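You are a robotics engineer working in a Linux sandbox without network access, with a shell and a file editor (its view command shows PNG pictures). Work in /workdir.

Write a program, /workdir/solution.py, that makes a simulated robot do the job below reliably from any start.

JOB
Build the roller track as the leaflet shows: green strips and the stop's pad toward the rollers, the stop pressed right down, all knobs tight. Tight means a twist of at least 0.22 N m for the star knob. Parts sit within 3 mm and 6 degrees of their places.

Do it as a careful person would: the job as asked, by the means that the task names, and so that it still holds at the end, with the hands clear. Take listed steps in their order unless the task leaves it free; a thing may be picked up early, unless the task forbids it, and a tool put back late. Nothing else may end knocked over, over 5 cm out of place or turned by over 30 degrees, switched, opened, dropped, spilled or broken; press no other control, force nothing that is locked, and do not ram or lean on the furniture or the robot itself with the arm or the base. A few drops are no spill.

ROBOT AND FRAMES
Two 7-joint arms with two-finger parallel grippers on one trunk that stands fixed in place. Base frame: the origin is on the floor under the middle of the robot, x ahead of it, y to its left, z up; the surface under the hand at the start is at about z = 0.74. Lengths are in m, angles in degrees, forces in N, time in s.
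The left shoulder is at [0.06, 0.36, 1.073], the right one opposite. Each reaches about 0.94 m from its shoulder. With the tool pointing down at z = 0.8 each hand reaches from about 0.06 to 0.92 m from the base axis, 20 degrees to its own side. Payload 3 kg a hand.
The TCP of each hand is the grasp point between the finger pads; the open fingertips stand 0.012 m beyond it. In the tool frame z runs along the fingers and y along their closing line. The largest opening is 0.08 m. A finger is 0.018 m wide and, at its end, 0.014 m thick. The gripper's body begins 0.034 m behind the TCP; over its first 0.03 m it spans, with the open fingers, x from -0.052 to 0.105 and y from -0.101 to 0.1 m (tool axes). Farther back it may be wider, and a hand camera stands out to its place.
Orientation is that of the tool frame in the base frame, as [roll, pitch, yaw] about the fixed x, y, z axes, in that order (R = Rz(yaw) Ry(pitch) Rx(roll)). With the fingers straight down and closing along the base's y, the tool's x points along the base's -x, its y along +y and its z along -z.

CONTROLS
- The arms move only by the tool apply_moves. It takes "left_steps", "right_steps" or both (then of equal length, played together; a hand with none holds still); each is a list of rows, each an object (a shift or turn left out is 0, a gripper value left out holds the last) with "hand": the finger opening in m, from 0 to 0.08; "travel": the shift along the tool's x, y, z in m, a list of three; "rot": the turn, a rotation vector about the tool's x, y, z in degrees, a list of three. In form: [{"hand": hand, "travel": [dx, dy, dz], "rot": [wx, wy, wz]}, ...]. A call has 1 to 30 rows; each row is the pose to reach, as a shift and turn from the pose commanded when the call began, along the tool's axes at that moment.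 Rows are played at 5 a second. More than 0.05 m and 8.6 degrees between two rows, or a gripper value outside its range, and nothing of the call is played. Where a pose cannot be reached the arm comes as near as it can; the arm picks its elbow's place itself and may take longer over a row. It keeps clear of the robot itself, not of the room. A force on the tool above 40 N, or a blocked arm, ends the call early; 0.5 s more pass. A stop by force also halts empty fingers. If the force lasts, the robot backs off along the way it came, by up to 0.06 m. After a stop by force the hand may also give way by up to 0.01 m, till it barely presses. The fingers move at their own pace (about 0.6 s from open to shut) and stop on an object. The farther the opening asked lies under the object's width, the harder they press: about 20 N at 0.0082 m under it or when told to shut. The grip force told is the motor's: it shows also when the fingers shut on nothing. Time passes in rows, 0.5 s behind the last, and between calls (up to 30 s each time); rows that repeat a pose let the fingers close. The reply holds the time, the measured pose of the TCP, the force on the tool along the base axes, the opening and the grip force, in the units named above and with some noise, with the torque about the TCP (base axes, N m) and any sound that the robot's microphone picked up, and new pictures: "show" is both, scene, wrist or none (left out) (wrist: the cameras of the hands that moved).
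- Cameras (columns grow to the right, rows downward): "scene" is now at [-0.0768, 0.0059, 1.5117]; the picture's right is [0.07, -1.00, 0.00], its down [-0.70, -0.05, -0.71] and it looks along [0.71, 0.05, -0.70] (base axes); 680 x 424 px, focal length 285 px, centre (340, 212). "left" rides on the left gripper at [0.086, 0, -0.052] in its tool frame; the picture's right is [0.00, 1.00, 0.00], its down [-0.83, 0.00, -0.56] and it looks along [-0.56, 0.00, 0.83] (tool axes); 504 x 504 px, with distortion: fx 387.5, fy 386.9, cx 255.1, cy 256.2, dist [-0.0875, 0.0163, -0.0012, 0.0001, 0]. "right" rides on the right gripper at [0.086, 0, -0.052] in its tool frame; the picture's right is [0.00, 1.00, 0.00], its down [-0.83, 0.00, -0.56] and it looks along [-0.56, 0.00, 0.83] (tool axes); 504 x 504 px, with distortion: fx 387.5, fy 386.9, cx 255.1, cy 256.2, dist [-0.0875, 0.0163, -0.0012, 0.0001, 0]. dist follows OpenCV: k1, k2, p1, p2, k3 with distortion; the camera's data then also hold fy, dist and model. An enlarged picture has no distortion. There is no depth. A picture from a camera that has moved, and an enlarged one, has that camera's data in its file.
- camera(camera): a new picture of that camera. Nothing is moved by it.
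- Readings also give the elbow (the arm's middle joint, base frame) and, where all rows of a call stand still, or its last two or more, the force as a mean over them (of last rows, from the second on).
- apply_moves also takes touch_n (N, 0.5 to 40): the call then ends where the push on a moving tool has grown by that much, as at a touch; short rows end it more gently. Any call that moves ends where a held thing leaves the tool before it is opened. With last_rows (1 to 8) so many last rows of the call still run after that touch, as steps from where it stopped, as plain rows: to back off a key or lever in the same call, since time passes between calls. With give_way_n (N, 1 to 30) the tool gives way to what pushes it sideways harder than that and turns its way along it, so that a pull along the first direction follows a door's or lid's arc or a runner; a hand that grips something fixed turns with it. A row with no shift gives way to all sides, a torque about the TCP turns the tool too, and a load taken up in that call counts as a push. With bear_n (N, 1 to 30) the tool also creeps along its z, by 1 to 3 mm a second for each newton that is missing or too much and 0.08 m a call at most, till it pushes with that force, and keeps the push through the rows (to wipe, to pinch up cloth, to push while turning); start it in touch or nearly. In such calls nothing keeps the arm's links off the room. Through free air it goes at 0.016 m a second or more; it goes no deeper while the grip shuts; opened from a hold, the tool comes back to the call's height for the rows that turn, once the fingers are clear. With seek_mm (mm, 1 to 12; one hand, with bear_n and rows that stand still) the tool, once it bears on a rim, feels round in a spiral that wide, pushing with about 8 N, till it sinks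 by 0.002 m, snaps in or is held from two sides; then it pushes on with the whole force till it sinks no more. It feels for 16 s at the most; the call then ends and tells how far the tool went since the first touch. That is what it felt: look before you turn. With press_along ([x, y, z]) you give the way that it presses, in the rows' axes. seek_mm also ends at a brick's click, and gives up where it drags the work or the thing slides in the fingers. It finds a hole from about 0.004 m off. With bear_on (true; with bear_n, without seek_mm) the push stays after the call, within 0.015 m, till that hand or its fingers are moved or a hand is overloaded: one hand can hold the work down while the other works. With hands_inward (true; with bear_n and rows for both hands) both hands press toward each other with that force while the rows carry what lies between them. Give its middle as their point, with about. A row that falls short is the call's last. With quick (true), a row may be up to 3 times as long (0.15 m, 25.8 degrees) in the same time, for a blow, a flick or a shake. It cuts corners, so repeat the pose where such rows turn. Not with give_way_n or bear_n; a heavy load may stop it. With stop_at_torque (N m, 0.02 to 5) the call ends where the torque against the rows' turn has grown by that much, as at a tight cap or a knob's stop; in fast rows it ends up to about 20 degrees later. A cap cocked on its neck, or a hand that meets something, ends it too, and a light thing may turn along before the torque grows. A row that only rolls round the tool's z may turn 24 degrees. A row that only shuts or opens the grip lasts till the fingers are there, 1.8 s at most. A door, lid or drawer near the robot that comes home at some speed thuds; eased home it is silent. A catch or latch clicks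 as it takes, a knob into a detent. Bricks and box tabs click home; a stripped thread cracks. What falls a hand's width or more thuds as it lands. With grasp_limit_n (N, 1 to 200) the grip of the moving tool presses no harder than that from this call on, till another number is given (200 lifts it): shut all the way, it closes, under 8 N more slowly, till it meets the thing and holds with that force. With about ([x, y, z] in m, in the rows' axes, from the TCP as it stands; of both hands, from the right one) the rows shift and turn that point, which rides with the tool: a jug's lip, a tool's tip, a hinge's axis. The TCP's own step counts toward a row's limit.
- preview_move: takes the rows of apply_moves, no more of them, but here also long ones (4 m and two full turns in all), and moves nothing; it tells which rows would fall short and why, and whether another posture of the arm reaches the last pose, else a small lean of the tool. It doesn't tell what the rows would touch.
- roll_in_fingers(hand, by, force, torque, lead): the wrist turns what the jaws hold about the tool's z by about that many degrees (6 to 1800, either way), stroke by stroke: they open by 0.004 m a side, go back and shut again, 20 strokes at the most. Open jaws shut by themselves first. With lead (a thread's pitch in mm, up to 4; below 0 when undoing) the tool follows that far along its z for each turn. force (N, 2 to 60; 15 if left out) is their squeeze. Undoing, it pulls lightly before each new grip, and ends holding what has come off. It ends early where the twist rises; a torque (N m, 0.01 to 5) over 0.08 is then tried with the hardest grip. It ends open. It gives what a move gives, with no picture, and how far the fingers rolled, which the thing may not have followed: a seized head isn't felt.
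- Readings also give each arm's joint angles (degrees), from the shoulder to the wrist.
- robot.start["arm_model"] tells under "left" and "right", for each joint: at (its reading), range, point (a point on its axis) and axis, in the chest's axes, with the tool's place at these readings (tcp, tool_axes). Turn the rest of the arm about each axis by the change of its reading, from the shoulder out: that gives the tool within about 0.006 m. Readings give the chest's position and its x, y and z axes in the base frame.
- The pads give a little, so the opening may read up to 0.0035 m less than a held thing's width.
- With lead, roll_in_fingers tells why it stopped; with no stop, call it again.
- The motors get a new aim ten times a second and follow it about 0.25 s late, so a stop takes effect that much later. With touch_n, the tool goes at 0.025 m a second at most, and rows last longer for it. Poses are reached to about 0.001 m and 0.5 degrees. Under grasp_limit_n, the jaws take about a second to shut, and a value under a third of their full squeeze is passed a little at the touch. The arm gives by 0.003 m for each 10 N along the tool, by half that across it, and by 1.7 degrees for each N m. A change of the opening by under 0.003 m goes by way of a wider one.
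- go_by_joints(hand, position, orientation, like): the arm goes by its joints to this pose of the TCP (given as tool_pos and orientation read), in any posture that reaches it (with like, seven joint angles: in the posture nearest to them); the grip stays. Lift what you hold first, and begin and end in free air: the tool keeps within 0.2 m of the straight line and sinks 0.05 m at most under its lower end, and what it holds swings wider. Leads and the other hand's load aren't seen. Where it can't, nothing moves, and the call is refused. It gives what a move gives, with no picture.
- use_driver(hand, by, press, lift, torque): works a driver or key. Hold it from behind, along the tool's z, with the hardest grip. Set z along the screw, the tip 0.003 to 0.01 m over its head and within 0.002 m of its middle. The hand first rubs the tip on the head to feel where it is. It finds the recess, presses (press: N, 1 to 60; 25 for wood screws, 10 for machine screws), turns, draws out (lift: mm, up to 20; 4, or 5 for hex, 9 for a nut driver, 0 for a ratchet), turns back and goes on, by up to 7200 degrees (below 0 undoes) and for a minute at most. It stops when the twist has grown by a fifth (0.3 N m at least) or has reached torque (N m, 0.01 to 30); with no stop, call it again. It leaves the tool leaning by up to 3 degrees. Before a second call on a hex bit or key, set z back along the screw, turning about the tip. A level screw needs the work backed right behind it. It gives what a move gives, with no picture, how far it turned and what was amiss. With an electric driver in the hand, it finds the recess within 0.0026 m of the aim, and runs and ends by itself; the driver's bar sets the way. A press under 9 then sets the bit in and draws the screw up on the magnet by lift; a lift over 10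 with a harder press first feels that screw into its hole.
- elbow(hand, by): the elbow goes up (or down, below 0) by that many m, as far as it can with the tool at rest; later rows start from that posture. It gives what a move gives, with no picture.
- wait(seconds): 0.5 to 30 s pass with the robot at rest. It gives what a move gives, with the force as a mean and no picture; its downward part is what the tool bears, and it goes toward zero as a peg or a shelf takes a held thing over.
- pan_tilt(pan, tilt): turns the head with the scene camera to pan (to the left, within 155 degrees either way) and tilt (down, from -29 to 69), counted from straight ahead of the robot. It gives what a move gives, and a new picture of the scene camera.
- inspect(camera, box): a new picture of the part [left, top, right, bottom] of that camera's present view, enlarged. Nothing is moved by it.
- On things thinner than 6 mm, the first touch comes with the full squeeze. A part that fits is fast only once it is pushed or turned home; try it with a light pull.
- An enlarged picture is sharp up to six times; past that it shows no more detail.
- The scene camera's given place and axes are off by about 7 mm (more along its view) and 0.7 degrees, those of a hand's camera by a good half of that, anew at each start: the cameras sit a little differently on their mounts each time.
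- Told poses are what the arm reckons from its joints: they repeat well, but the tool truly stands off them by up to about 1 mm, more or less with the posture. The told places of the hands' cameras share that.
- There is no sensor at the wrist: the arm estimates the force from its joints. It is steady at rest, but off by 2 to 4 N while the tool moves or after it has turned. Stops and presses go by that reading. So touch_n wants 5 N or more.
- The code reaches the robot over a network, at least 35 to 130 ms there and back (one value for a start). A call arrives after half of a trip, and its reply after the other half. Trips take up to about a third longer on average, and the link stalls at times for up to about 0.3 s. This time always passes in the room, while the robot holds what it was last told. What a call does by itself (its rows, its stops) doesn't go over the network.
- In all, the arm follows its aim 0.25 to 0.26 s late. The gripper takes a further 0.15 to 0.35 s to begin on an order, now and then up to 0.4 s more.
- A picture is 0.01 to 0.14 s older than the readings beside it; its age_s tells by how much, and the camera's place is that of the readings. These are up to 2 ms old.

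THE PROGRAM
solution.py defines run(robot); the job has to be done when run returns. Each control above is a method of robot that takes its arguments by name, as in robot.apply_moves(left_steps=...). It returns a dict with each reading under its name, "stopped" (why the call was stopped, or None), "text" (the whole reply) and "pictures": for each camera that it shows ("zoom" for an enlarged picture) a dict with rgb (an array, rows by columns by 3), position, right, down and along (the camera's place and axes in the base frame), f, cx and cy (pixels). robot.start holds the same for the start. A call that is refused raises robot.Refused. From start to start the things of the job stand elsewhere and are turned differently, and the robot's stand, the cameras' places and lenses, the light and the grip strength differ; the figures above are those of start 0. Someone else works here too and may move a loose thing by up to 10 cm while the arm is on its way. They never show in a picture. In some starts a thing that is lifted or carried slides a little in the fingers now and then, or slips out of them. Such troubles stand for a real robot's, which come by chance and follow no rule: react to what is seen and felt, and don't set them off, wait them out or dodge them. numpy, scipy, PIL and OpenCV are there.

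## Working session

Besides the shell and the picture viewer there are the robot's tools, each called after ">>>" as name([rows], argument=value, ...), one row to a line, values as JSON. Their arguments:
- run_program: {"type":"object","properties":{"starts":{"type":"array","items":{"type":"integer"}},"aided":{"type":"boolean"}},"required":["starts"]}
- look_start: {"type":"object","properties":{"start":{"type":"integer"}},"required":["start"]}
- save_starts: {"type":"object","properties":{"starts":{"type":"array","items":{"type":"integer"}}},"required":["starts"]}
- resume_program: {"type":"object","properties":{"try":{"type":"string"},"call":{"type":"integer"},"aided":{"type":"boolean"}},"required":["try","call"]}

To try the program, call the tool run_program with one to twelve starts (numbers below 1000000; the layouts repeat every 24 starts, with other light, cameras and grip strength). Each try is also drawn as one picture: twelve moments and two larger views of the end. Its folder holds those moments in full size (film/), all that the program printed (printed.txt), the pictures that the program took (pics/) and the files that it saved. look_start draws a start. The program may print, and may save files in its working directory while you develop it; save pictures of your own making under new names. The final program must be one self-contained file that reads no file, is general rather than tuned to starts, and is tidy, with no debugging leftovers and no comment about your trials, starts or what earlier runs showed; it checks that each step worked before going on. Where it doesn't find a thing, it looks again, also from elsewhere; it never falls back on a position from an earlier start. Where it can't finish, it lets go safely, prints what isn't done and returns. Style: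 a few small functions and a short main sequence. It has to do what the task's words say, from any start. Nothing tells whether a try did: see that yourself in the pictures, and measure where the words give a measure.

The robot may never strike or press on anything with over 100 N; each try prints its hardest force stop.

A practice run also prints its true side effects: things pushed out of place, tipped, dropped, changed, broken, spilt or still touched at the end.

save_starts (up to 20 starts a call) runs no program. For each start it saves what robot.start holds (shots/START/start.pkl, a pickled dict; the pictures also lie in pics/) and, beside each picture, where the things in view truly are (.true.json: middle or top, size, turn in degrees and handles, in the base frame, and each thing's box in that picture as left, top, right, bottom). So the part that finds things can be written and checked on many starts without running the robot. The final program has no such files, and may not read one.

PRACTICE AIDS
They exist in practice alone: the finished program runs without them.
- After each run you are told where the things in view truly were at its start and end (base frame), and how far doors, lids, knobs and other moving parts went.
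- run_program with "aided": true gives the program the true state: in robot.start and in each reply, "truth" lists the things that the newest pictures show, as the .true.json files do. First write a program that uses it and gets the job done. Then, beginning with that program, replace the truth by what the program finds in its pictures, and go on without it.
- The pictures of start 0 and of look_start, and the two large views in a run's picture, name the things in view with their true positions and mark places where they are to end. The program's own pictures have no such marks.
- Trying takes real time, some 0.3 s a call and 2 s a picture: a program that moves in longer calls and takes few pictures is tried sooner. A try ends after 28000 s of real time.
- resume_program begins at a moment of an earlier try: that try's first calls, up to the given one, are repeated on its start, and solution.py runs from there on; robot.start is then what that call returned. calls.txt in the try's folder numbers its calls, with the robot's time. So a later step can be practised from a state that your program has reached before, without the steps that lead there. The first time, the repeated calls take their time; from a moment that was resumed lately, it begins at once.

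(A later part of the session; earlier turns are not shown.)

```bash
cd /workdir && cat src/c_vision.py
```

```text
# ---------------------------------------------------------------- vision

LYING = (4, 4, 2, 0.3, 0.3, 4)  # how far a part may be off, along and about the frame's axes
FALLEN = (4, 4, 5, 4, 4, 4)
GRIPPED = (3, 1.5, 3, 1, 4, 1)  # the same, in the tool's axes


def sample(image, pixels):
    pixels = pixels.astype(np.float32)
    return cv2.remap(image, pixels[..., 0], pixels[..., 1], cv2.INTER_LINEAR, borderMode=cv2.BORDER_REPLICATE)


class View:
    """A picture without distortion, its camera's pose, and the (shape, pose) pairs that cover parts of it."""

    def __init__(self, picture, frame, mount, cover):
        self.lens = np.array([[picture["f"], 0, picture["cx"]], [0, picture.get("fy", picture["f"]), picture["cy"]], [0, 0, 1]])
        axes = np.c_[picture["right"], picture["down"], picture["along"]]
        self.pose = inv(frame) @ pose(1000 * np.array(picture["position"]), turn_of(axes)) @ mount
        image = cv2.undistort(np.float32(picture["rgb"]), self.lens, np.float64(picture.get("dist", np.zeros(5))))
        self.image, self.cover = cv2.GaussianBlur(image, (0, 0), 0.6), cover
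        self.heeded = np.pad(np.ones_like(image[5:-5, 5:-5, 0]), 5)

    def project(self, points):
        rays = apply(inv(self.pose), points) @ self.lens.T
        return rays[..., :2] / np.maximum(rays[..., 2:], 1)

    def ignore(self, shape):
        """Pay no more heed to the edges of a shape that stands at the origin."""
        points, _ = shape.edges(spot(self.pose))
        for pixel, distance in zip(self.project(points).round().astype(int).tolist(), norm(points - spot(self.pose), axis=1)):
            cv2.circle(self.heeded, pixel, round(3.5 * self.lens[0, 0] / distance), 0, -1)

    def shows(self, points):
        shown = sample(self.heeded, self.project(points)[None])[0] == 1
        for shape, T in self.cover:
            shown &= ~shape.hides(spot(inv(T) @ self.pose), apply(inv(T), points))
        return shown

    def colours(self, points):
        cast = np.median(self.image[::8, ::8], (0, 1)) + 10
        red, green, blue = ((sample(self.image, self.project(points)[None])[0] + 10) / cast).T
        tests = {"green": green > 1.2 * red, "red": red > 1.6 * green, "yellow": green > 1.27 * blue, "black": green < 0.6}
        return np.select(list(tests.values()), list(tests), "grey")

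    def outline(self, shape, T):
        """The edge points of a shape at T that face the camera, with their normals in the picture."""
        points, along = shape.edges(spot(inv(T) @ self.pose))
        tangent = unit(self.project(apply(T, points + along)) - self.project(apply(T, points)))
        return points, tangent[:, ::-1] * (1, -1)

    def match(self, shape, T, reach):
        """Pair edge points with picture edges up to reach pixels off; also tell how well they agree, 0 to 1."""
        points, normals = self.outline(shape, T)
        shown = self.shows(apply(T, points))
        points, normals = points[shown], normals[shown]
        if len(points) < 12:
            return points[:0], normals[:0], normals[:0], 0
        pixels, steps = self.project(apply(T, points)), np.arange(-reach - 1, reach + 1.1, 0.5)
        line = pixels[:, None] + normals[:, None] * steps[:, None]
        profiles = np.array([sample(self.image, line + side * normals[:, None, ::-1] * (1, -1)) for side in (-1, 0, 1)])
        slope = norm((profiles[:, :, 2:] - profiles[:, :, :-2]).mean(0), axis=-1)
        askew = norm(profiles[2] - profiles[0], axis=-1)[:, 2:-2] / 2
        before, here, after = slope[:, :-2], slope[:, 1:-1], slope[:, 2:]
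        peaks = here * ((here > before) & (here >= after) & (here > 8)) * np.exp(-(steps[2:-2] / reach) ** 2)
        rows = np.flatnonzero(peaks.any(1))
        best = rows, peaks[rows].argmax(1)
        off = steps[best[1] + 2] + (before - after)[best] / (before - 2 * here + after)[best] / 4
        agree = np.isin(np.arange(len(points)), rows[(abs(off) < 1.3) & (askew[best] < 0.35 * here[best])])
        return points[rows], pixels[rows] + normals[rows] * off[:, None], normals[rows], agreement(normals, agree)


def agreement(normals, agree):
    """The share of edges that agree; the direction in which it is least counts most."""
    some, every = (normals.T * agree) @ normals + 2 * agree.mean() * np.eye(2), normals.T @ normals + 2 * np.eye(2)
    shares = np.linalg.eigvals(inv(every) @ some).real
    return np.cbrt(shares.prod() * shares.min())


def adjust(model, spread, reach):
    """Find the small numbers x for which model(x), a list of (view, shape, pose), fits the pictures."""
    spread = np.array(spread, float)
    x = np.zeros(len(spread))
    for reach in np.geomspace(reach, 2, 7):
        matches = [view.match(shape, T, reach) for view, shape, T in model(x * spread)]

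        def misses(x):
            return np.concatenate([((view.project(apply(T, points)) - pixels) * normals).sum(1)
                                   for (view, _, T), (points, pixels, normals, _) in zip(model(x * spread), matches)])

        miss, step = misses(x), 0 * x
        slopes = np.array([(misses(x + d) - miss) / 0.01 for d in 0.01 * np.eye(len(x))])
        for _ in range(8):
            weighted = 0.2 * slopes / (1 + ((miss + step @ slopes) * 4 / reach) ** 2)
            step = -np.linalg.solve(weighted @ slopes.T + np.eye(len(x)), weighted @ miss + x)
        x = x + step
    return x * spread, np.mean([match[3] for match in matches])


def fit(views, shape, T, spread, reach=8, axes=None):
    """Refine a pose that may be off by spread along and about some axes, else those of the frame."""
    axes = at(*spot(T)) if axes is None else axes

    def moved(x):
        return axes @ pose(x[:3], x[3:]) @ inv(axes) @ T

    x, quality = adjust(lambda x: [(view, shape, moved(x)) for view in views], spread, reach)
    return moved(x), quality


def edge_maps(view, width):
    """For eight directions, how clear an edge lies within width pixels of each pixel."""
    dx, dy = [cv2.Sobel(view.image, -1, *order) / 8 for order in ((1, 0), (0, 1))]
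    strength, maps = norm(np.hypot(dx, dy), axis=2) + 1e-3, []
    for angle in np.arange(8) * np.pi / 8:
        across = norm(dx * np.cos(angle) + dy * np.sin(angle), axis=2)
        clear = view.heeded * np.float32((across / strength) ** 8 * across ** 2 / (across ** 2 + 12 ** 2))
        maps.append(cv2.blur(cv2.dilate(clear, np.ones((width, width))), (3, 3)))
    return np.pad(maps, ((0, 0), (1, 1), (1, 1)), constant_values=0.2)


def search(view, shape, T, span, yaws, step, count):
    """The count most likely poses of a shape that is shifted from T by up to span and turned by one of yaws."""
    line = np.arange(-span, span + 1, step)
    shifts = np.stack(np.meshgrid(line, line, 0), -1).reshape(-1, 3)
    maps = edge_maps(view, int(step * view.lens[0, 0] / norm(spot(T) - spot(view.pose)) / 2) * 2 + 1)
    camera, found = view.lens @ inv(view.pose)[:3], []
    for yaw in yaws:
        points, normals = view.outline(shape, turned(T, yaw))
        some = np.linspace(0, len(points) - 1, 120).astype(int)
        direction = np.round(np.arctan2(*normals[some].T[::-1]) * 8 / np.pi).astype(int) % 8
        rays = np.float32(apply(camera @ turned(T, yaw), points[some]).T)
        u, v, depth = np.float32(camera[:, :3] @ shifts.T)[..., None] + rays[:, None]
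        rows, columns = [(c / depth + 1.5).astype(int).clip(0, size - 1) for c, size in zip((v, u), maps.shape[1:])]
        rarity = np.float32(np.bincount(direction)[direction] ** -0.4)
        score = (maps[direction, rows, columns] @ rarity / rarity.sum()).reshape(len(line), -1)
        for peak in np.flatnonzero((score == cv2.dilate(score, np.ones((5, 5)))) & (score > 0.25)):
            found.append((score.flat[peak], yaw, shifts[peak]))
    best = []
    for _, yaw, shift in sorted(found, key=lambda f: -f[0])[:40 * count]:
        if all(norm(shift - other) > 2 * step or abs(wrap(yaw - turn)) > 90 for turn, other in best):
            best.append((yaw, shift))
    return [pose(shift) @ turned(T, yaw) for yaw, shift in best[:count]]


def coloured(view, part, T):
    """Whether the picture shows the colours of a part at T; those of its further solids may lie behind the first."""
    return all(np.mean(view.colours(apply(T, marks)) == colour) > 0.6
               or owner and part.shape.hides(spot(inv(T) @ view.pose), marks, owner).all()
               for owner, (colour, marks) in enumerate(part.marks.items()))


def plausible(view, shape, T):
    """Whether a loose part at T is in sight, stays out of the track, and is borne by the track or the table."""
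    points = apply(T, shape.points)
    in_sight = view.shows(apply(T, view.outline(shape, T)[0])).mean() > 0.4 and TRACK.hides(spot(view.pose), points).mean() < 0.5
    sunk = TRACK.depth(0.7 * points + 0.3 * points.mean(0)) > 2
    return in_sight and sunk.mean() < 0.05 and -7 < shape.bottom(T) < (80 if off_frame(points).min() < 0 else 25)


def recognise(view, part, point, span, count, rests):
    """Where the picture shows loose parts of a kind within span of a point: (pose, quality), the best first."""
    eye, fits, found = spot(view.pose), [], []
    view.ignore(TRACK)
    for rest in rests:
        spread, doubt = (LYING, 0.03 * (rest is not part.rests[0])) if rest[2, 2] > 0.99 else (FALLEN, 0.08)
        x, y, _ = eye + (point - eye) * (apply(rest, part.shape.middle) - eye)[2] / (point - eye)[2]
        for T in search(view, part.shape, at(x, y) @ rest, span, part.yaws, min(part.sight / 65, span / 16), count):
            T, quality = fit([view], part.shape, T, spread, 6)
            if quality - doubt > part.sure - 0.12 and coloured(view, part, T) and plausible(view, part.shape, T):
                fits.append((T, quality - doubt))
        if span < part.sight / 2 and any(quality > part.sure + 0.22 for _, quality in fits):
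            break
    for T, quality in sorted(fits, key=lambda fitted: -fitted[1]):
        middles = view.project([apply(other, part.shape.middle) for other, _ in found + [(T, quality)]])
        if (norm(middles[:-1] - middles[-1], axis=1) > 20).all():
            found.append((T, quality))
    return found
```

```bash
cd /workdir && cat src/d_hand.py
```

```text
# ---------------------------------------------------------------- motion

def play(plan, step=45, turn=8, hold=0, width=None, **options):
    """Move the hands of plan, {hand: poses}, together along straight lines; tell if a touch or twist ended it."""
    paths = {hand: [hand.pose] for hand in plan}
    for goals in zip(*plan.values()):
        legs = [inv(path[-1]) @ goal for path, goal in zip(paths.values(), goals)]
        count = int(max(max(norm(spot(leg)) / step, norm(turn_of(leg)) / turn) for leg in legs)) + 1
        for path, goal in zip(paths.values(), goals):
            path += [between(path[-1], goal, (n + 1) / count) for n in range(count)]
    jaws = {} if width is None else {"hand": width / 1000}
    for first in range(0, len(path) - 1 + hold, 30):
        for hand, path in paths.items():
            start, *rows = (path + path[-1:] * hold)[first:first + 31]
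            options[hand.side + "_steps"] = [dict(jaws, travel=(spot(T) / 1000).tolist(), rot=turn_of(T).tolist())
                                             for T in inv(start) @ rows]
        reply = hand.robot.apply_moves(**options)
        for hand in plan:
            hand.note(reply)
        if reply["stopped"]:
            check("asked" in reply["stopped"], reply["stopped"])
            return True
    if any("out of reach" in key for key in reply):
        check(all(norm(spot(hand.pose - paths[hand][-1])) < 8 for hand in plan), "a pose is out of reach")
    return False


def off_frame(points):
    """How far points lie beside the frame, seen from above."""
    return (abs(points[..., :2] - (0, -19)) - (95, 187)).max(-1)


class Hand:
    """An arm with its gripper and camera."""

    def __init__(self, robot, side):
        self.robot, self.side, self.sign = robot, side, 1 if side == "left" else -1
        self.frame = at(800, 0, 740)  # the frame's pose as this arm reckons it; till it is found, the table ahead
        self.mount = at()  # how the camera stands off its told place
        self.part = self.held = self.source = None  # the held part, its pose in the hand, and where the hand took it
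        self.note(robot.wait(seconds=0.5))

    def note(self, reply):
        position, angles, width = [reply[f"{self.side}_{name}"] for name in ("tool_pos", "orientation", "width")]
        turn = Rotation.from_euler("xyz", angles, degrees=True).as_rotvec(degrees=True)
        self.pose, self.width = inv(self.frame) @ pose(1000 * np.array(position), turn), 1000 * width

    def move(self, *goals, **options):
        return play({self: goals or [self.pose]}, **options)

    def shift(self, x=0, y=0, z=0, **options):
        return self.move(at(x, y, z) @ self.pose, **options)

    def jaws(self, width):
        self.move(width=width, hold=1)

    def twist(self, T):
        """How far the wrist is wound from the middle of its range at a pose."""
        return wrap(self.sign * yaw_of(T) - 115)

    def reaches(self, T):
        """Whether the wrist, 225 mm behind the fingers and 23 degrees aside, is within the arm's length."""
        ray = spot(self.frame @ T) - (60, 360 * self.sign, 1073)
        angle = np.arccos(unit(ray) @ T[:3, 2]) - np.radians(23)
        return ray @ ray + 225 ** 2 - 450 * norm(ray) * np.cos(angle) < 713 ** 2

    def manages(self, T):
        return self.reaches(T) and abs(self.twist(T)) < 157

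    def free(self, T):
        """T, drawn into reach and raised till hand and load just clear the loose parts and the frame."""
        while not self.reaches(T):
            T = pose(3 * unit((-760, 360 * self.sign, 100) - spot(T))) @ T
        points = apply(T, np.r_[GRIPPER.points, apply(self.held, self.part.shape.points)] if self.part else GRIPPER.points)
        return at(z=max(0, *np.interp(off_frame(points), (25, 65), (TRACK.points[:, 2].max() + 10, 42)) - points[:, 2])) @ T

    def travel(self, *goals, **options):
        """Go up, over some poses and down to the last one, turning the way that the wrist allows."""
        way = []
        for start, goal in zip((self.pose, *goals), goals):
            yaw = self.sign * (self.twist(goal) - self.twist(start))
            shares = np.linspace(0, 1, int(max(norm(spot(goal - start)) / 24, abs(yaw) / 7)) + 2)[bool(way):]
            way += [self.free(turned(between(start, turned(goal, -yaw), share), share * yaw)) for share in shares]
        self.move(*way, goal, step=30, hold=1, **options)

    def swing(self, goal):
        """Go by the joints to a pose high above the table, with the elbow up and the wrist straight."""
        if spot(self.pose)[2] < 190 or self.width < 75:
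            self.shift(z=max(200 - spot(self.pose)[2], 0), width=80)
        T = self.frame @ self.free(goal)
        self.note(self.robot.go_by_joints(
            hand=self.side, position=(spot(T) / 1000).tolist(), like=[10, 40, 5, 100, 0, 30, self.twist(goal) - 50],
            orientation=Rotation.from_matrix(T[:3, :3]).as_euler("xyz", degrees=True).tolist()))

    def rest(self):
        aside = grip((-200, 400 * self.sign, 260), 90 * self.sign)
        if norm(spot(aside - self.pose)) > 20:
            self.swing(aside)

    def look(self):
        fingers = [(FINGER, self.pose @ at(yaw=yaw) @ at(y=self.width / 2)) for yaw in (0, 180)]
        return View(self.robot.camera(camera=self.side)["pictures"][self.side], self.frame, self.mount, fingers)


def aim(point, distance, yaw, lean):
    """Tool pose from which the hand's camera looks at a point."""
    return grip(point, yaw, lean) @ at(0.56 * distance - 86, 0, 52 - 0.83 * distance)
```

```bash
cd /workdir && cat src/e_skills.py
```

```text
# ---------------------------------------------------------------- finding, taking and setting down

left_at = {}  # by name, the pose at which a loose part was last let go or lost
barred = []  # the tool poses on the way to which the fingers met something


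def find_frame(hand):
    """Find the frame and, from four views of it, how the hand's camera sits."""
    views = []
    for x, y, distance, yaw, lean in (0, 20, 300, 165, 0), (0, 50, 260, 90, 0), (10, 60, 260, 20, 20), (50, 80, 220, -20, 45):
        hand.move(aim((x, y * hand.sign, 45), distance, yaw * hand.sign, lean), hold=1)
        views.append(hand.look())
    for view in views:
        guess, _ = max((fit([view], TRACK, T, (8, 8, 6, 1, 1, 2)) for T in search(view, TRACK, at(), 120, range(-10, 11, 2), 4, 4)),
                       key=lambda found: found[1])
        x, quality = adjust(lambda x: [(v, TRACK, v.pose @ inv(v.pose @ pose(x[6:9], x[9:])) @ guess @ pose(x[:3], x[3:6])) for v in views],
                            (8, 8, 6, 1, 1, 2, 5, 5, 5, 1, 1, 1), 16)
        if quality > 0.38:
            T = guess @ pose(x[:3], x[3:6])
            hand.frame, hand.pose, hand.mount = hand.frame @ T, inv(T) @ hand.pose, pose(x[6:9], x[9:])
            return
    raise Trouble("the frame isn't found")


def sightings(hand, part):
    """Poses that the part seems to have: around where it was left, then as laid out, then lying any way."""
    places = [(x, y * hand.sign, yaw) for x, y, yaw in ((-90, 340, 90), (-160, 260, 160), (-160, 40, 150), (-90, 480, 90))]
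    surveys = [(*place, part.rests[:1]) for place in places[:2]] + [(*place, part.rests) for place in [(0, 0, 10)] + places]
    if part.name in left_at:
        surveys[:0] = [(*spot(left_at[part.name])[:2], yaw, part.rests) for yaw in (90, 150)]
        yield left_at.pop(part.name)
    for x, y, yaw, rests in surveys:
        hand.swing(aim((x, y, 0), 420, yaw * hand.sign, 25))
        found = recognise(hand.look(), part, (x, y, 0), 290, 12, rests)
        if rests is part.rests:
            found.sort(key=lambda seen: norm(spot(seen[0]) - (x, y, 0)) / 600 - min(seen[1], part.sure + 0.1))
        else:
            found.sort(key=lambda seen: (-min(seen[1], part.sure + 0.1), norm(spot(seen[0]) + (500, 0, 0))))
        yield from (T for T, _ in found)


def cramped(G):
    """How deep the gripper would go into the track; each time that it has met something at this pose counts too."""
    met = sum(norm(spot(G - other)) < 6 and norm(turn_of(inv(G) @ other)) < 9 for other in barred)
    return GRIPPER.depth(apply(inv(G), TRACK.points)).max(initial=0) + 4 * met


def choose(hand, grips):
    """Of the grips that the hand manages, the first that has room enough, else the one that has most."""
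    return min(filter(hand.manages, grips), key=lambda G: max(cramped(G), 3), default=None)


def upright(T):
    return bool(T[2, 2] > 0.88)


def breadth(part, held):
    """How far apart the fingers are when they hold a part at this pose in the hand."""
    return np.ptp(apply(held, part.shape.points)[:, 1])


def find(hand, part, grips):
    """Poses of loose parts of a kind, each seen from near, if possible from the side of one of grips(pose)."""
    for T in sightings(hand, part):
        middle = apply(T, part.shape.middle)
        G = choose(hand, grips(T) * upright(T) + [grip(middle, yaw * hand.sign, lean) for yaw, lean in ((150, 0), (0, 20), (0, 45))])
        if G is not None:
            hand.travel(hand.free(aim(middle, part.sight, yaw_of(G), max(lean_of(G), part.sight / 8 - 16))), width=80)
            yield from (T for T, quality in recognise(hand.look(), part, middle, 40, 4, part.rests)[:1] if quality > 0.42)


def grasp(hand, part, T, G):
    """Grip the part that lies at T with the tool at G, unless it has been moved meanwhile."""
    width = breadth(part, inv(G) @ T)
    hand.travel(at(z=45) @ G, width=width + 2 * max(8 - cramped(G), 3))
    if lower([hand], spot(hand.pose - G)[2], 8) > 3.5:
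        barred.append(G)
        left_at[part.name] = T
        raise Trouble(f"the fingers don't get round the {part.name}")
    seen = refit([hand.look()], part, T, (2, 2, 1, 0.3, 0.3, 1))
    check(apart(part, seen, T) < 5, f"the {part.name} has moved")
    hand.jaws(0)
    check(-5 < hand.width - width < 3, f"the fingers don't hold the {part.name}")
    held = inv(hand.pose) @ seen
    hand.part, hand.held, hand.source = part, at(y=-apply(held, part.shape.middle)[1]) @ held, hand.pose


def ways_to_turn(hand, part, T, grips):
    """Ways to lay a part better than it lies at T: how bad the outcome is, and the tool poses to take it and to put it down."""
    def badness(T):
        usable = upright(T) and any(map(hand.manages, grips(at(*spot(T), yaw_of(T)))))
        return np.degrees(np.arccos(T[2, 2].clip(-1, 1))) - 40 * T[2, 0] ** 8 * (part is END_STOP) - 40 * usable

    points, (x, y, _) = apply(T, part.shape.points), apply(T, part.shape.middle)
    top = at(x, y, max(points[:, 2].max() - 12, 16.5), yaw_of(T if abs(T[2, 0]) < 0.5 else T[:, 2:]))
    place = at(x, y, points[:, 2].min(), yaw_of(T)) if part.spare is None else part.spare
    tilts = [grip() @ pose(turn=tilt) for tilt in part.tilts]
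    for G in filter(hand.manages, [top @ at(yaw=yaw) @ tilt for yaw in range(0, 360, 30) for tilt in tilts]):
        held = inv(G) @ T
        if breadth(part, held) < 60 and GRIPPER.bottom(G) > 0 and part.shape.bottom(held) > -37:
            for put in [at(yaw=yaw) @ tilt for yaw in (0, 180) for tilt in tilts]:
                height = -min(part.shape.bottom(put @ held), GRIPPER.bottom(put) - 2)
                drop, put = height + part.shape.bottom(put @ held), place @ at(z=height) @ put
                if hand.manages(put) and badness(put @ held) < badness(T) - 15:
                    yield badness(put @ held) + 0.8 * drop + 20 * (cramped(G) + cramped(put)) + breadth(part, held), G, put


def rake(hand, part, T):
    """With the shut fingers, draw a part away from the near side or an end of the frame."""
    x, y, _ = apply(T, part.shape.middle)
    start, way = (at(-104, y, 23, 180), 58) if x < -95 else (at(x, 200 * np.sign(y) - 19, 23, 90 * np.sign(y)), 24)
    G = choose(hand, [start @ grip(lean=lean) for lean in (0, -12, -24)])
    check(G is not None, f"the {part.name} lies too near the frame")
    hand.travel(at(z=60) @ G, width=0)
    lower([hand], 60, 6)
    hand.shift(*start[:3, :3] @ (way, 0, -3), step=6)
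    hand.shift(z=60)
    left_at[part.name] = pose(way * start[:3, 0] / 2) @ T


def take(hand, part, grips, tries_left=6):
    """Find a part and take it with one of grips(pose); if it lies badly, first rake it clear or turn it over."""
    check(tries_left, f"the {part.name} stays lying badly")
    for T in find(hand, part, grips):
        G, put = choose(hand, grips(T) * upright(T)), None
        if G is None:
            _, G, put = min(ways_to_turn(hand, part, T, grips), key=lambda way: way[0], default=[None] * 3)
        if G is None:
            continue
        if cramped(G) > 7 and 0 < off_frame(apply(T, part.shape.middle)) < 70:
            rake(hand, part, T)
        elif put is None:
            return grasp(hand, part, T, G)
        else:
            grasp(hand, part, T, G)
            put_down(hand, put)
        return take(hand, part, grips, tries_left - 1)
    raise Trouble(f"no loose {part.name} is found within reach")


def apart(part, T, other):
    """The farthest that a point of the part lies apart at two poses; height, which is seen less well, counts less."""
    return norm((apply(T, part.shape.points) - apply(other, part.shape.points)) * (1, 1, 0.4), axis=1).max()


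def refit(views, part, T, spread, axes=None, least=0.26):
    """Fit a part near T; as long as no fit is good, begin anew from poses ever farther off."""
    axes, fits = at(*spot(T)) if axes is None else axes, []
    for x in np.random.default_rng(0).normal(size=(40, 6)) * np.outer(np.linspace(0, 2, 40), spread):
        fits += [fit(views, part.shape, axes @ pose(x[:3], x[3:]) @ inv(axes) @ T, spread, reach, axes) for reach in (7, 24)]
        best, quality = max(fits, key=lambda found: found[1] - 0.003 * apart(part, found[0], T))
        if quality > max(0.55 - 0.004 * len(fits), least):
            break
    check(quality > least, f"the {part.name} isn't seen where it should be")
    return best


def lower(hands, depth, step=2, push=10):
    """Lower the hands by depth, or till they meet something twice in the same place; tell what is left of it."""
    goal = spot(hands[0].pose)[2] - depth
    for _ in range(4):
        touched = play({hand: [at(z=-depth) @ hand.pose] for hand in hands}, step, touch_n=push)
        before, depth = depth, spot(hands[0].pose)[2] - goal
        if not touched or depth < 2.5 or before - depth < 1:
            break
    return depth


def measure(hands, part, T, spread, **options):
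    """The pose of a part near T, measured against the track around it."""
    views = [hand.look() for hand in hands]
    for view in views:
        fingers, view.cover = view.cover, view.cover + [(part.shape, T)]
        off, quality = fit([view], TRACK, at(), (1.5, 1.5, 1.5, 0.1, 0.1, 0.1))
        view.cover = fingers
        if quality > 0.35:
            view.pose = inv(off) @ view.pose
    return refit(views, part, T, spread, **options)


def set_down(hand, seat, gap, via=(), helpers=(), tolerance=1.2, push=10):
    """Carry the held part over some places to gap above a seat, line it up by sight and lower it."""
    def off(goal):
        check(abs(hand.width - breadth(part, hand.held)) < 5, f"the {part.name} has slipped out")
        T = measure([hand, *helpers], part, hand.pose @ hand.held, GRIPPED, axes=hand.pose)
        hand.held = inv(hand.pose) @ T
        return apart(part, T, goal)

    part, above = hand.part, at(z=gap) @ seat
    hand.travel(*([at(x, y, 0, yaw_of(seat)) for x, y in via] + [at(z=20) @ above]) @ inv(hand.held))
    for _ in range(3):
        for _ in range(6):
            if off(above) < tolerance:
                break
            hand.move(above @ inv(hand.held), step=8, hold=1)
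        lower([hand], gap + 1.5, push=push)
        if off(seat) < 2 + tolerance:
            left_at[part.name] = hand.pose @ hand.held
            return
        hand.shift(z=spot(above)[2] - spot(hand.pose @ hand.held)[2], step=4)
    raise Trouble(f"the {part.name} doesn't go into its place")


def put_down(hand, *way):
    """Carry the held part over some tool poses, lower it to the last one by feel, and let go."""
    with suppress(Trouble):
        hand.travel(*at(z=20) @ way)
    check(hand.width > 10, f"the {hand.part.name} has slipped out")
    lower([hand], spot(hand.pose - way[-1])[2] + 1, 4)
    left_at[hand.part.name] = hand.pose @ hand.held
    let_go(hand)


def let_go(hand):
    hand.jaws(min(hand.width + (10 if hand.part else 4), 80))
    hand.part = None
    hand.shift(z=60, step=20, hold=1)


def confirm(hands, part, seat, tolerance=2.5):
    """Check that a part sits in its place, and count it as part of the track."""
    T = left_at[part.name] = measure(hands, part, seat, (1.5, 1.5, 1.5, 0.4, 0.4, 1), least=0.4)
    x, y, z = spot(T - seat)
    check(np.hypot(x, y) < 2.8 and z < tolerance and apart(part, T, seat) < 4, f"the {part.name} doesn't sit right")
    del left_at[part.name]
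    TRACK.add(part.shape, seat)
```

```bash
cd /workdir && cat src/f_steps.py src/z_debug.py
```

```text
# ---------------------------------------------------------------- the steps

STOP_SEAT = at(0, -190, 36)


def fit_roller(hand, part, slot):
    """The hand leans no more than its reach demands, and brings the roller in over the frame's end, lined up."""
    seat = at(0, slot, 40)
    holds = [pose(turn=(-hand.sign * (lean - 8) / 4.5, 0, 0)) @ grip((-lean, 0, 2.5), 0, lean) for lean in range(8, 40, 2)]
    holds = [G for G in holds if hand.reaches(at(x=4) @ seat @ G)]
    alike = [at(yaw=yaw) @ pose(turn=(roll, 0, 0)) for yaw in (0, 180) for roll in (0, 9, -9)]
    take(hand, part, lambda T: [T @ turn @ G for G in holds for turn in alike])
    hand.held = min(hand.held @ alike, key=lambda held: norm(turn_of(holds[0] @ held)))
    y = spot(hand.pose)[1]
    set_down(hand, seat, 20, [(0, 200 * np.sign(y))] * bool(abs(y) > 200))
    let_go(hand)
    confirm([hand], part, seat)


def pass_stop(left):
    """Stand the stop on the near bar, where the right hand gets at it."""
    take(left, END_STOP, lambda T: [T @ grip((0, 4, 42), yaw, lean) for yaw, lean in ((180, -10), (180, -20), (0, 28))])
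    set_down(left, END_STOP.spare, 8, tolerance=2)
    let_go(left)


def fit_stop(right):
    take(right, END_STOP, lambda T: [T @ grip((0, 4, 42))])
    set_down(right, at(z=3) @ STOP_SEAT, 16, push=16)
    let_go(right)


def press_stop(right):
    right.move(STOP_SEAT @ grip((0, 0, 100)), STOP_SEAT @ grip((0, 0, 80)), width=0, hold=3)
    lower([right], 14, 4)
    right.move(hold=12, bear_n=28)
    right.shift(z=20)
    right.move(aim(apply(STOP_SEAT, (0, 0, 40)), 150, -40, 0), width=80, hold=1)
    confirm([right], END_STOP, STOP_SEAT, 1.5)


def fit_near_rail(right, left):
    seat = at(-79, 0, 50, -90)
    take(right, GUIDE_RAIL, lambda T: [T @ grip((x, 3, 17)) for x in (0, 12, -12, 24, -24)])
    left.swing(aim((-79, 200, 130), 220, 90, 0))
    left.move(aim((-79, 150, 85), 220, 90, 0), width=80)
    set_down(right, seat, 33, [(-200, 0)] * bool(spot(right.pose)[0] < -150), [left])
    let_go(right)
    confirm([right, left], GUIDE_RAIL, seat)


def pass_far_rail(left):
    """No hand reaches the middle of the far rail's place: lay the rail on the rollers, where both get at its ends."""
    def grips(T):
        return [T @ grip((x, 3, 17), 180) for x in (0, 12, -12, 24, -24)]

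    T = left_at[GUIDE_RAIL.name] = next(find(left, GUIDE_RAIL, grips), at())
    if spot(T)[2] < 45 or not upright(T):
        take(left, GUIDE_RAIL, grips)
        set_down(left, at(-28, 55, 54.5, 84), 10, [(-250, 120)], tolerance=3)
        let_go(left)
    return left_at[GUIDE_RAIL.name]


def end_grip(hand, out):
    """Tool pose, in the far rail's axes, with the outer fingertip of the open hand at the rail's end."""
    return grip((hand.sign * (156 + out), 0, 11), -90, 28) @ pose(turn=(-16 * hand.sign, 0, 0)) @ at(0, 40 * hand.sign, -12)


def pinch_rail(hands, T):
    """Press the rail that lies near T between the two hands, and tell its pose."""
    for hand in hands:
        hand.swing(at(z=130) @ T @ end_grip(hand, 40))
    play({hand: [at(z=70) @ T @ end_grip(hand, 10)] for hand in hands}, hold=1)
    T = left_at[GUIDE_RAIL.name] = measure(hands, GUIDE_RAIL, T, LYING)
    play({hand: [at(z=30) @ T @ end_grip(hand, 8)] for hand in hands})
    check(lower(hands, 30, 10) < 5, "the fingers don't get to the rail's ends")
    play({hand: [T @ end_grip(hand, -10)] for hand in hands}, step=2, hold=2)
    return T


def thread_rail(hands, T, seat):
    """Carry the pinched rail from T over its studs, line its holes up with them and lower it."""
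    def misses(height):
        T = measure(hands, GUIDE_RAIL, left.pose @ left.held, (3, 3, 3, 1, 2, 1))
        left.held = inv(left.pose) @ T
        return apply(at(z=height) @ seat, holes) - apply(T, holes)

    left, holes = hands[0], [(112 * hand.sign, 0, 0) for hand in hands]
    across = at(*spot(seat), yaw_of(seat) - yaw_of(T)) @ at(*-spot(T))
    play({hand: [at(z=34) @ hand.pose, at(z=38) @ across @ hand.pose] for hand in hands}, step=4, turn=2, hold=1)
    left.held = inv(left.pose) @ at(z=38) @ seat
    for _ in range(3):
        for _ in range(6):
            shifts = misses(32)
            if abs(shifts).max() < 0.6:
                break
            shifts[:, 1] = shifts[:, 1].mean()
            play({hand: [pose(shift) @ hand.pose] for hand, shift in zip(hands, shifts)}, step=2, hold=1)
        play({hand: [at(z=-8) @ hand.pose] for hand in hands}, step=1.5, hold=1)
        if (misses(27)[:, 2] > 0).all():
            return lower(hands, 17)
    raise Trouble("the rail doesn't go onto its studs")


def fit_far_rail(*hands):
    T, seat = pinch_rail(hands, pass_far_rail(hands[0])), at(79, 0, 50, 90)
    way_back = {hand: [at(z=36) @ hand.pose, at(z=3) @ hand.pose] for hand in hands}
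    try:
        thread_rail(hands, T, seat)
    except Trouble:
        play(way_back, step=4, turn=2)
        raise
    finally:
        play({hand: [at(y=18 * hand.sign) @ hand.pose, at(-20, 18 * hand.sign, 50) @ hand.pose] for hand in hands}, step=5, hold=1)
    confirm(hands, GUIDE_RAIL, seat)


def take_knob(hand, least_lean):
    """Each finger lies on two of the knob's six lobes."""
    ways = [(150, 0), (200, 0), (100, 0)] + [(yaw, lean) for lean in (35, 45) for yaw in (10, 45, -20)]
    take(hand, STAR_KNOB, lambda T: [T @ grip((0, 0, 16 + lean / 12), 60 * round((yaw * hand.sign - yaw_of(T)) / 60), lean)
                                     for yaw, lean in ways if lean >= least_lean])


def detour(hand, x, y):
    """Places on a knob's way to the left half that keep it off the rollers, between which it would be lost."""
    end = y if x < 0 else 250
    return [place for place in ((-180, -280), (-180, end), (x, end)) if y >= 0 and place[1] > spot(hand.pose)[1] + 40]


def pass_knob(right):
    """Put a knob down before the frame, where the left hand gets at it."""
    take_knob(right, 0)
    G = grip((0, 0, spot(inv(right.held))[2]), 180 * round(yaw_of(right.pose) / 180), lean_of(right.pose))
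    put_down(right, *[at(x, y) @ G for x, y in detour(right, -180, 0)], STAR_KNOB.spare @ G)


def wrist_range(hand, lean):
    """The yaw at which a stroke on a knob begins, and how far it can go with this lean of the hand."""
    return (23 - 17 * hand.sign, 46) if lean > 10 else (75 + 70 * hand.sign, 150)


def stroke(hand, start, angle):
    """Grip the knob, turn it clockwise, let go and go back."""
    hand.move(hand.pose, turned(hand.pose, -angle), width=0, stop_at_torque=0.5)
    hand.part = None
    hand.move(hand.pose, turned(hand.pose, wrap(yaw_of(start) - yaw_of(hand.pose))), width=46)
    hand.move(start)


def start_knob(hand, stud, lean):
    take_knob(hand, lean)
    yaw, sweep = wrist_range(hand, lean_of(hand.pose))
    set_down(hand, stud @ at(z=7.5, yaw=yaw - yaw_of(inv(hand.held))), 6, detour(hand, *spot(stud)[:2]), tolerance=0.8)
    del left_at[STAR_KNOB.name]
    stroke(hand, hand.pose, sweep)
    see_knob(hand, stud @ at(z=7))


def see_knob(hand, T):
    """The pose of a knob on its stud, near T but turned any way."""
    seen = refit([hand.look()], STAR_KNOB, T, (0.7, 0.7, 3, 0.5, 0.5, 20))
    check(norm(spot(seen - T)[:2]) < 3, "the knob isn't on its stud")
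    return at(*spot(T)[:2], spot(seen)[2], yaw_of(seen))


def tighten_knob(hand, stud, lean):
    """Turn the knob till it is down on the rail and, twice running, stays behind the fingers at their hardest grip."""
    yaw, sweep = wrist_range(hand, lean)
    start = stud @ grip((0, 0, 19), yaw, lean)
    hand.travel(start, width=46)
    hand.move(start, hold=1)
    T, stayed = see_knob(hand, stud @ at(z=4)), 0
    for _ in range(3600 // sweep):
        angle = 30 if stayed else sweep
        count = 300 // sweep if spot(T - stud)[2] > 2.5 and not stayed else 1
        for _ in range(count):
            stroke(hand, start, angle)
        before, T = T, see_knob(hand, turned(T, -count * angle))
        stayed = stayed + 1 if abs(wrap(yaw_of(T) - yaw_of(before), 60)) < 4 else 0
        if stayed == 2:
            break
    check(stayed == 2 and spot(T - stud)[2] < 3.5, "the knob isn't down and tight")
    TRACK.add(KNOB, T)
    hand.shift(z=40)


# ---------------------------------------------------------------- the job

def back_off(hand):
    """Put back what the hand holds, or note about where it was lost, and take the hand away."""
    if hand.part and hand.width > 10:
        with suppress(Trouble):
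            return put_down(hand, hand.source)
    if hand.part:
        x, y, _ = spot(hand.source + hand.pose) / 2
        left_at[hand.part.name] = at(x, y, yaw=yaw_of(hand.source @ hand.held))
    let_go(hand)


def attempt(hands, step, *arguments):
    """Do a step with the other hand out of the way; try it anew if it doesn't work."""
    busy = [hand for hand in hands if any(hand is argument for argument in arguments)]
    for tries_left in range(3, -1, -1):
        try:
            for hand in hands:
                if hand not in busy or len(busy) > 1:
                    hand.rest()
            return step(*arguments)
        except (Trouble, hands[0].robot.Refused) as trouble:
            print(f"{step.__name__}: {trouble}")
            for hand in busy:
                with suppress(Trouble):
                    back_off(hand)
            if not tries_left:
                raise


def job(left, right):
    steps = [(find_frame, right), (find_frame, left),
             (fit_roller, left, STEEL_ROLLER, 84), (fit_roller, left, STEEL_ROLLER, 140),
             (fit_roller, right, STEEL_ROLLER, 28), (fit_roller, right, STEEL_ROLLER, -28),
             (fit_roller, left, BRAKE_ROLLER, -84), (fit_roller, right, STEEL_ROLLER, -140),
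             (pass_stop, left), (fit_stop, right), (press_stop, right),
             (fit_far_rail, left, right), (fit_near_rail, right, left), (pass_knob, right)]
    for x, bringer, turner in (79, left, left), (-79, right, right), (-79, right, left), (79, right, right):
        stud, lean = at(x, 112 * turner.sign, 70), 35 * (x > 0)
        steps += [(start_knob, bringer, stud, lean if bringer is turner else 35), (tighten_knob, turner, stud, lean)]
    return steps


def run(robot):
    hands = Hand(robot, "left"), Hand(robot, "right")
    steps = job(*hands)
    try:
        while steps:
            attempt(hands, *steps[0])
            del steps[0]
        print("The roller track is built.")
    except (Trouble, robot.Refused):
        print("Not done:", ", ".join(dict.fromkeys(step.__name__ for step, *_ in steps)))
    for hand in hands:
        with suppress(Trouble, robot.Refused):
            hand.rest()


# ================= DEBUG (development only)
import pickle, os, time, traceback, sys, json
np.set_printoptions(precision=2, suppress=True, linewidth=220)
def log(*a):
    with open('log.txt', 'a') as f: print(*a, file=f)
def vs(v, n=1): return '[' + ' '.join(f'{x:.{n}f}' for x in v) + ']'
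def ps(T): return f'{vs(spot(T))} {vs(turn_of(T))}'
CALL = [0]
_note = Hand.note
def note(s, r):
    _note(s, r); s.r = r
    extra = {k: v for k, v in r.items() if not k.startswith(('left_', 'right_', 'chest', 'head', 'time', 'text', 'pictures', 'truth', 'stopped', 'arm_model', 'stops so')) and 'joints allow' not in k}
    z = s.pose[:3, 2]; st = r['stopped'] or ''
    if 'asked' in st: st = 'TWIST' if 'torque' in st else 'TOUCH'
    log(f"  #{CALL[0]}", s.side[0], r['time'], vs(spot(s.pose)), f'yaw {yaw_of(s.pose):.1f} lean {np.degrees(np.arccos(min(1, -z[2]))):.1f}', 'F', vs(r[s.side + '_wrist_force']), 'M', vs(r[s.side + '_ft_torque'], 2), 'w', round(float(s.width), 1), r[s.side + '_grip_force'], 'q', vs(r[s.side + '_joint angles'], 0), st, extra or '')
Hand.note = note
_look = Hand.look
def look(s, *a, **k):
    v = _look(s, *a, **k); v.name = f'{CALL[0]:04d}_{s.side[0]}'
    with open('views.txt', 'a') as f: print(json.dumps([v.name, s.frame.tolist(), s.mount.tolist(), s.pose.tolist(), s.width]), file=f)
    return v
Hand.look = look
def overlay(v, items, scale=2):
    im = cv2.resize(v.image[:, :, ::-1].clip(0, 255).astype(np.uint8), None, fx=scale, fy=scale, interpolation=cv2.INTER_CUBIC)
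    for (sh, T), col in zip(items, [(0, 0, 255), (255, 80, 0), (0, 200, 0), (255, 0, 255)] * 9):
        P = apply(T, v.outline(sh, T)[0]); P = P[v.shows(P)]
        for u in v.project(P): cv2.circle(im, tuple(np.round(((u + .5) * scale - .5) * 16).astype(int).tolist()), 16, col, -1, cv2.LINE_AA, 4)
    return im
def shape_name(sh): return next((k for k, v in globals().items() if v is sh), '?')
def dump(v, *items): cv2.imwrite(f'o_{getattr(v, "name", "x")}.jpg', overlay(v, items, 1.5), [cv2.IMWRITE_JPEG_QUALITY, 80])
DEBUG_FITS = [True]
_fit = fit
FITS = []
def fit(views, shape, T, spread, *a):
    T1, q = _fit(views, shape, T, spread, *a); FITS.append((T1, q))
    if shape is TRACK: views[0].F = T1, q
    return T1, q
_refit = refit
def refit(views, part, T, *a, **k):
    FITS.clear(); T1 = None; t = time.process_time()
    try:
        T1 = _refit(views, part, T, *a, **k); return T1
    finally:
        T1, q = next((f for f in FITS if f[0] is T1), max(FITS, key=lambda f: f[1]))
        log('    fit', sys._getframe(1).f_code.co_name, views[0].name, shape_name(part.shape), f'n{len(FITS)}', 'd', vs(spot(T1 - T)), vs(turn_of(T1 @ inv(T))), 'at', ps(T1), f'q {q:.2f}', *[f'F{vs(spot(v.F[0]))}{v.F[1]:.2f}' for v in views if hasattr(v, 'F')])
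        if DEBUG_FITS:
            for v in views: dump(v, (part.shape, T1))
_recognise = recognise
def recognise(view, part, *a):
    found = _recognise(view, part, *a)
    if DEBUG_FITS:
        log('    seen', view.name, part.name, *[f'{vs(spot(T))}{yaw_of(T):.0f}:{q:.2f}' + f' up{vs(T[2, :3])}' * bool(T[2, 2] < .99) for T, q in found[:5] if q > .25]); dump(view, *[(part.shape, T) for T, q in found[:4 if a[1] > 50 else 1]])
    return found
_adjust = adjust
def adjust(model, spread, reach):
    x, q = _adjust(model, spread, reach)
    if len(spread) > 6: log('CAL', vs(x, 2), f'q {q:.2f}')
    return x, q
_check = check
def check(c, text):
    if not c: log('TROUBLE', CALL[0], text)
    _check(c, text)
built = []
_add = Shape.add
def add(s, shape, T): built.append((shape, T)); _add(s, shape, T)
Shape.add = add
def nominal(n, T):
    x, y, z = spot(T); return {'ROLLER': at(0, 28 * round(y / 28), 40), 'STOP': STOP_SEAT, 'RAIL': at(79 * np.sign(x), 0, 50, 90 * np.sign(x)), 'KNOB': T}[n]
STEP = [0]
_attempt = attempt
def attempt(hands, step, *a):
    with open('states.txt', 'a') as f:
        print(json.dumps(dict(step=STEP[0], call=CALL[0], cal=[(h.frame.tolist(), h.mount.tolist()) for h in hands], built=[(shape_name(s), T.tolist()) for s, T in built], left_at={k: T.tolist() for k, T in left_at.items()})), file=f)
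    if STEP[0] >= globals().get('UNTIL', 99): raise Trouble('until')
    log('STEP', STEP[0], step.__name__, a[0].side, 'call', CALL[0], time.strftime('%H:%M:%S')); STEP[0] += 1
    return _attempt(hands, step, *a)
_job = job
def job(*hands):
    steps = _job(*hands)
    if 'RESUME' in globals():
        for h, (f, m) in zip(hands, RESUME['cal']):
            h.pose = inv(np.array(f)) @ h.frame @ h.pose; h.frame, h.mount = np.array(f), np.array(m)
        [TRACK.add(globals()[s], nominal(s, np.array(T))) for s, T in RESUME['built']]; left_at.update({k: np.array(T) for k, T in RESUME['left_at'].items()})
        STEP[0] = RESUME['step']; CALL[0] += RESUME['call']; steps = steps[STEP[0]:]
        if 'PRE' in globals(): PRE(*hands)
    return steps
class Counting:
    def __init__(s, r): s._r = r
    def __getattr__(s, k):
        a = getattr(s._r, k)
        if k in ('start', 'Refused'): return a
        def f(**kw):
            CALL[0] += 1
            try: return a(**kw)
            except s._r.Refused as e:
                log('TROUBLE', CALL[0], 'refused', k, e); raise
        return f
_run = run
def run(robot):
    try: _run(Counting(robot))
    except Exception:
        log(traceback.format_exc()); print(traceback.format_exc()[-300:])
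    log('END', CALL[0], time.strftime('%H:%M:%S'))
```

```bash
cd /workdir && ls dev && cat dev/data.py dev/build.sh dev/resume.sh dev/lost.sh dev/lb dev/pm dev/ed.py; ls runs | tail -20; nproc
```

```text
L.py
base.py
base2.py
build.sh
cal0.py
core0.py
data.py
ed.py
fit0.py
framedims.py
frames24.py
h0.py
h1.py
kn
lb
lbQ
leaf.py
lg
lost.sh
m1.py
m10.py
m11.py
m2.py
m3.py
m4.py
m5.py
m6.py
m7.py
m8.py
m9.py
mock.py
partdims.py
pm
resume.sh
t1.py
t2.py
t20.py
t21.py
t22.py
t23.py
t24.py
t25.py
t26.py
t27.py
t28.py
t29.py
t30.py
t31.py
t32.py
t33.py
t34.py
t35.py
t36.py
t37.py
t38.py
t39.py
t40.py
t41.py
util.py
"""all recorded looks: run, call, kind, part, pose, quality, the built parts at that time"""
import L,copy
from L import *
P={p.name:p for p in (STEEL_ROLLER,BRAKE_ROLLER,END_STOP,GUIDE_RAIL,STAR_KNOB)}
def tab_of(run):
    rows=[json.loads(l) for l in open(run+'/views.txt')]
    pics=[f for f in sorted(glob.glob(run+'/pics/*.png'),key=lambda f:int(os.path.basename(f).split('_')[0])) if not os.path.basename(f).startswith('000')]
    if len(pics)>len(rows): pics=pics[-len(rows):]
    return {int(n[:4]):(f,np.array(F),np.array(M),np.array(Q),w,n) for (n,F,M,Q,w),f in zip(rows,pics)}
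BARE=copy.deepcopy(TRACK.__dict__)
def set_track(run,call):
    st=[s for s in map(json.loads,open(run+'/states.txt')) if s['call']<call][-1]
    TRACK.__dict__.update(copy.deepcopy(BARE))
    for n,T in st['built']:
        T=np.array(T); x,y,z=spot(T)
        TRACK.add(getattr(L,n),{'ROLLER':at(0,28*round(y/28),40),'STOP':STOP_SEAT,'RAIL':at(79*np.sign(x),0,50,90*np.sign(x)),'KNOB':T}[n])
def R(r): return glob.glob('/workdir/runs/'+r.replace('_','_start'))[0]
def get(r,call): set_track(R(r),call); return V(tab_of(R(r)),call)
def seen(pattern):
    for run in sorted(glob.glob('/workdir/runs/'+pattern)):
        lines=open(run+'/log.txt').read().split('\n')
        for i,l in enumerate(lines):
            m=re.match(r'\s+seen (\d+)_. ([a-z ]+) \[(.*?)\](-?\d+):(\S+)',l)
            if m: yield run.split('/')[-1].replace('start',''),int(m[1]),P[m[2]],at(*map(float,m[3].split()),float(m[4])),float(m[5]),any('fit take' in x or 'fit grasp' in x for x in lines[i:i+5]) and not any('seen' in x for x in lines[i+1:i+4])
def centre(v):
    e,d=spot(v.pose),v.pose[:3,2]; return e-d*e[2]/d[2]
def show(found,n=3): return ' '.join(f'{vs(spot(T),0)}{yaw_of(T):.0f} up{vs(T[2,:3],2)}:{q:.2f}' for T,q in found[:n])
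#!/bin/bash
# usage: build.sh [extra files...]  -> solution.py with debug hooks
cd /workdir; cat src/[a-y]_*.py "$@" src/z_debug.py > solution.py; python3 -c "import ast;ast.parse(open('solution.py').read())"; wc -l solution.py
#!/bin/bash
# resume.sh RUNDIR STEP [UNTIL] [extra files]  -> builds solution.py, prints the call to resume at
cd /workdir
python3 - "$1" "$2" "${3:-99}" <<'P'
import json,sys
s=[x for x in map(json.loads,open(f'runs/{sys.argv[1]}/states.txt')) if x['step']==int(sys.argv[2])][0]
open('tmp/resume.py','w').write(f'\nRESUME={s!r}\nUNTIL={sys.argv[3]}\n'); print('call',s['call'])
P
dev/build.sh tmp/resume.py "${@:4}"
#!/bin/bash
# lost.sh RUNDIR OLDSTEP NEWSTEP UNTIL CALL HANDINDEX PART X Y : resume right after a loss
cd /workdir
python3 - "$@" <<'P'
import json,sys
r,old,new,until,call,h,part,x,y=sys.argv[1:]
s=[x for x in map(json.loads,open(f'runs/{r}/states.txt')) if x['step']==int(old)][0]; s['step']=int(new); s['call']=int(call); s['left_at']={}
open('tmp/resume.py','w').write(f'''
RESUME={s!r}
UNTIL={until}
def PRE(*hands):
    h=hands[{h}]; h.part,h.source,h.held={part},grip(({x},{y},20)),grip(); back_off(h)
''')
P
dev/build.sh tmp/resume.py
#!/usr/bin/env python3
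# brief log: lb RUN first_call last_call [x: no moves]
import sys,re,glob
a,b=int(sys.argv[2]),int(sys.argv[3]); call=0; moves=len(sys.argv)<5
for l in open(glob.glob(f'/workdir/runs/{sys.argv[1]}')[0]+'/log.txt'):
    m=re.search(r'#(\d+)|(\d{4})_[lr]|call (\d+)',l)
    if m: call=int(next(g for g in m.groups() if g))
    if not a<=call<=b: continue
    l=re.sub(r' +',' ',l.rstrip()); l=re.sub(r'-0\.0\b','0',l); l=re.sub(r'\.0\b','',l)
    if l.startswith(' fit'): print(l.replace(' fit measure','  m').replace(' fit ','  ')[:170])
    elif l.startswith(' #'):
        if moves or 'TOUCH' in l or 'stopped' in l: print(re.sub(r' q \[.*?\]| M \[.*?\]|yaw |lean ','',l)[:170] if 'Q' not in sys.argv[0] else re.sub('yaw |lean ','',l)[:220])
    else: print(l[:135])
#!/usr/bin/env python3
# montage of raw pictures: pm cols scale RUN:call ...
import sys,glob,os,cv2,numpy as np,json
cols,sc=int(sys.argv[1]),float(sys.argv[2]); ims=[]
for a in sys.argv[3:]:
    r,c,*box=a.split(':'); d=glob.glob(f'/workdir/runs/{r.replace("_","_start")}')[0]
    names=[json.loads(l)[0] for l in open(d+'/views.txt')]
    pics=[f for f in sorted(glob.glob(d+'/pics/*.png'),key=lambda f:int(os.path.basename(f).split('_')[0])) if not os.path.basename(f).startswith('000')]
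    o=c.endswith('o'); c=int(c.rstrip('o')); i=[int(n[:4]) for n in names].index(c)
    im=cv2.imread(f'{d}/o_{names[i]}.jpg' if o else pics[i-len(names)])
    if box: x,y,h=(np.array(box[0].split(','),float)*len(im)/504).astype(int); im=im[max(y-h,0):y+h,max(x-h,0):x+h]
    im=cv2.resize(im,(int(504*sc),)*2,interpolation=cv2.INTER_CUBIC); cv2.putText(im,a,(3,14),0,.45,(0,255,255),1); ims.append(im)
ims+=[0*ims[0]]*(-len(ims)%cols)
cv2.imwrite('/workdir/tmp/m.jpg',np.vstack([np.hstack(ims[i:i+cols]) for i in range(0,len(ims),cols)]))
import re,glob
def _find(a):
    fs=[f for f in glob.glob('/workdir/src/[a-y]_*.py') if a in open(f).read()]; assert len(fs)==1,(a,fs); return fs[0]
def sub(a,b):
    f=_find(a); s=open(f).read(); open(f,'w').write(s.replace(a,b))
def redef(name,new):
    f=_find(f'\ndef {name}('); s=open(f).read(); m=re.search(rf'^def {name}\(.*\n(?:(?: .*)?\n)*',s,re.M)
    open(f,'w').write((s[:m.start()]+(new.strip('\n')+'\n\n\n' if new else '')+s[m.end():]).rstrip('\n')+'\n')
024_start39
024_start40
024_start43
024_start45
024_start47
025_start50
025_start54
025_start55
025_start56
025_start59
025_start61
025_start62
025_start63
025_start67
025_start68
025_start70
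025_start71
026_start63
027_start55
028_start55
2
```

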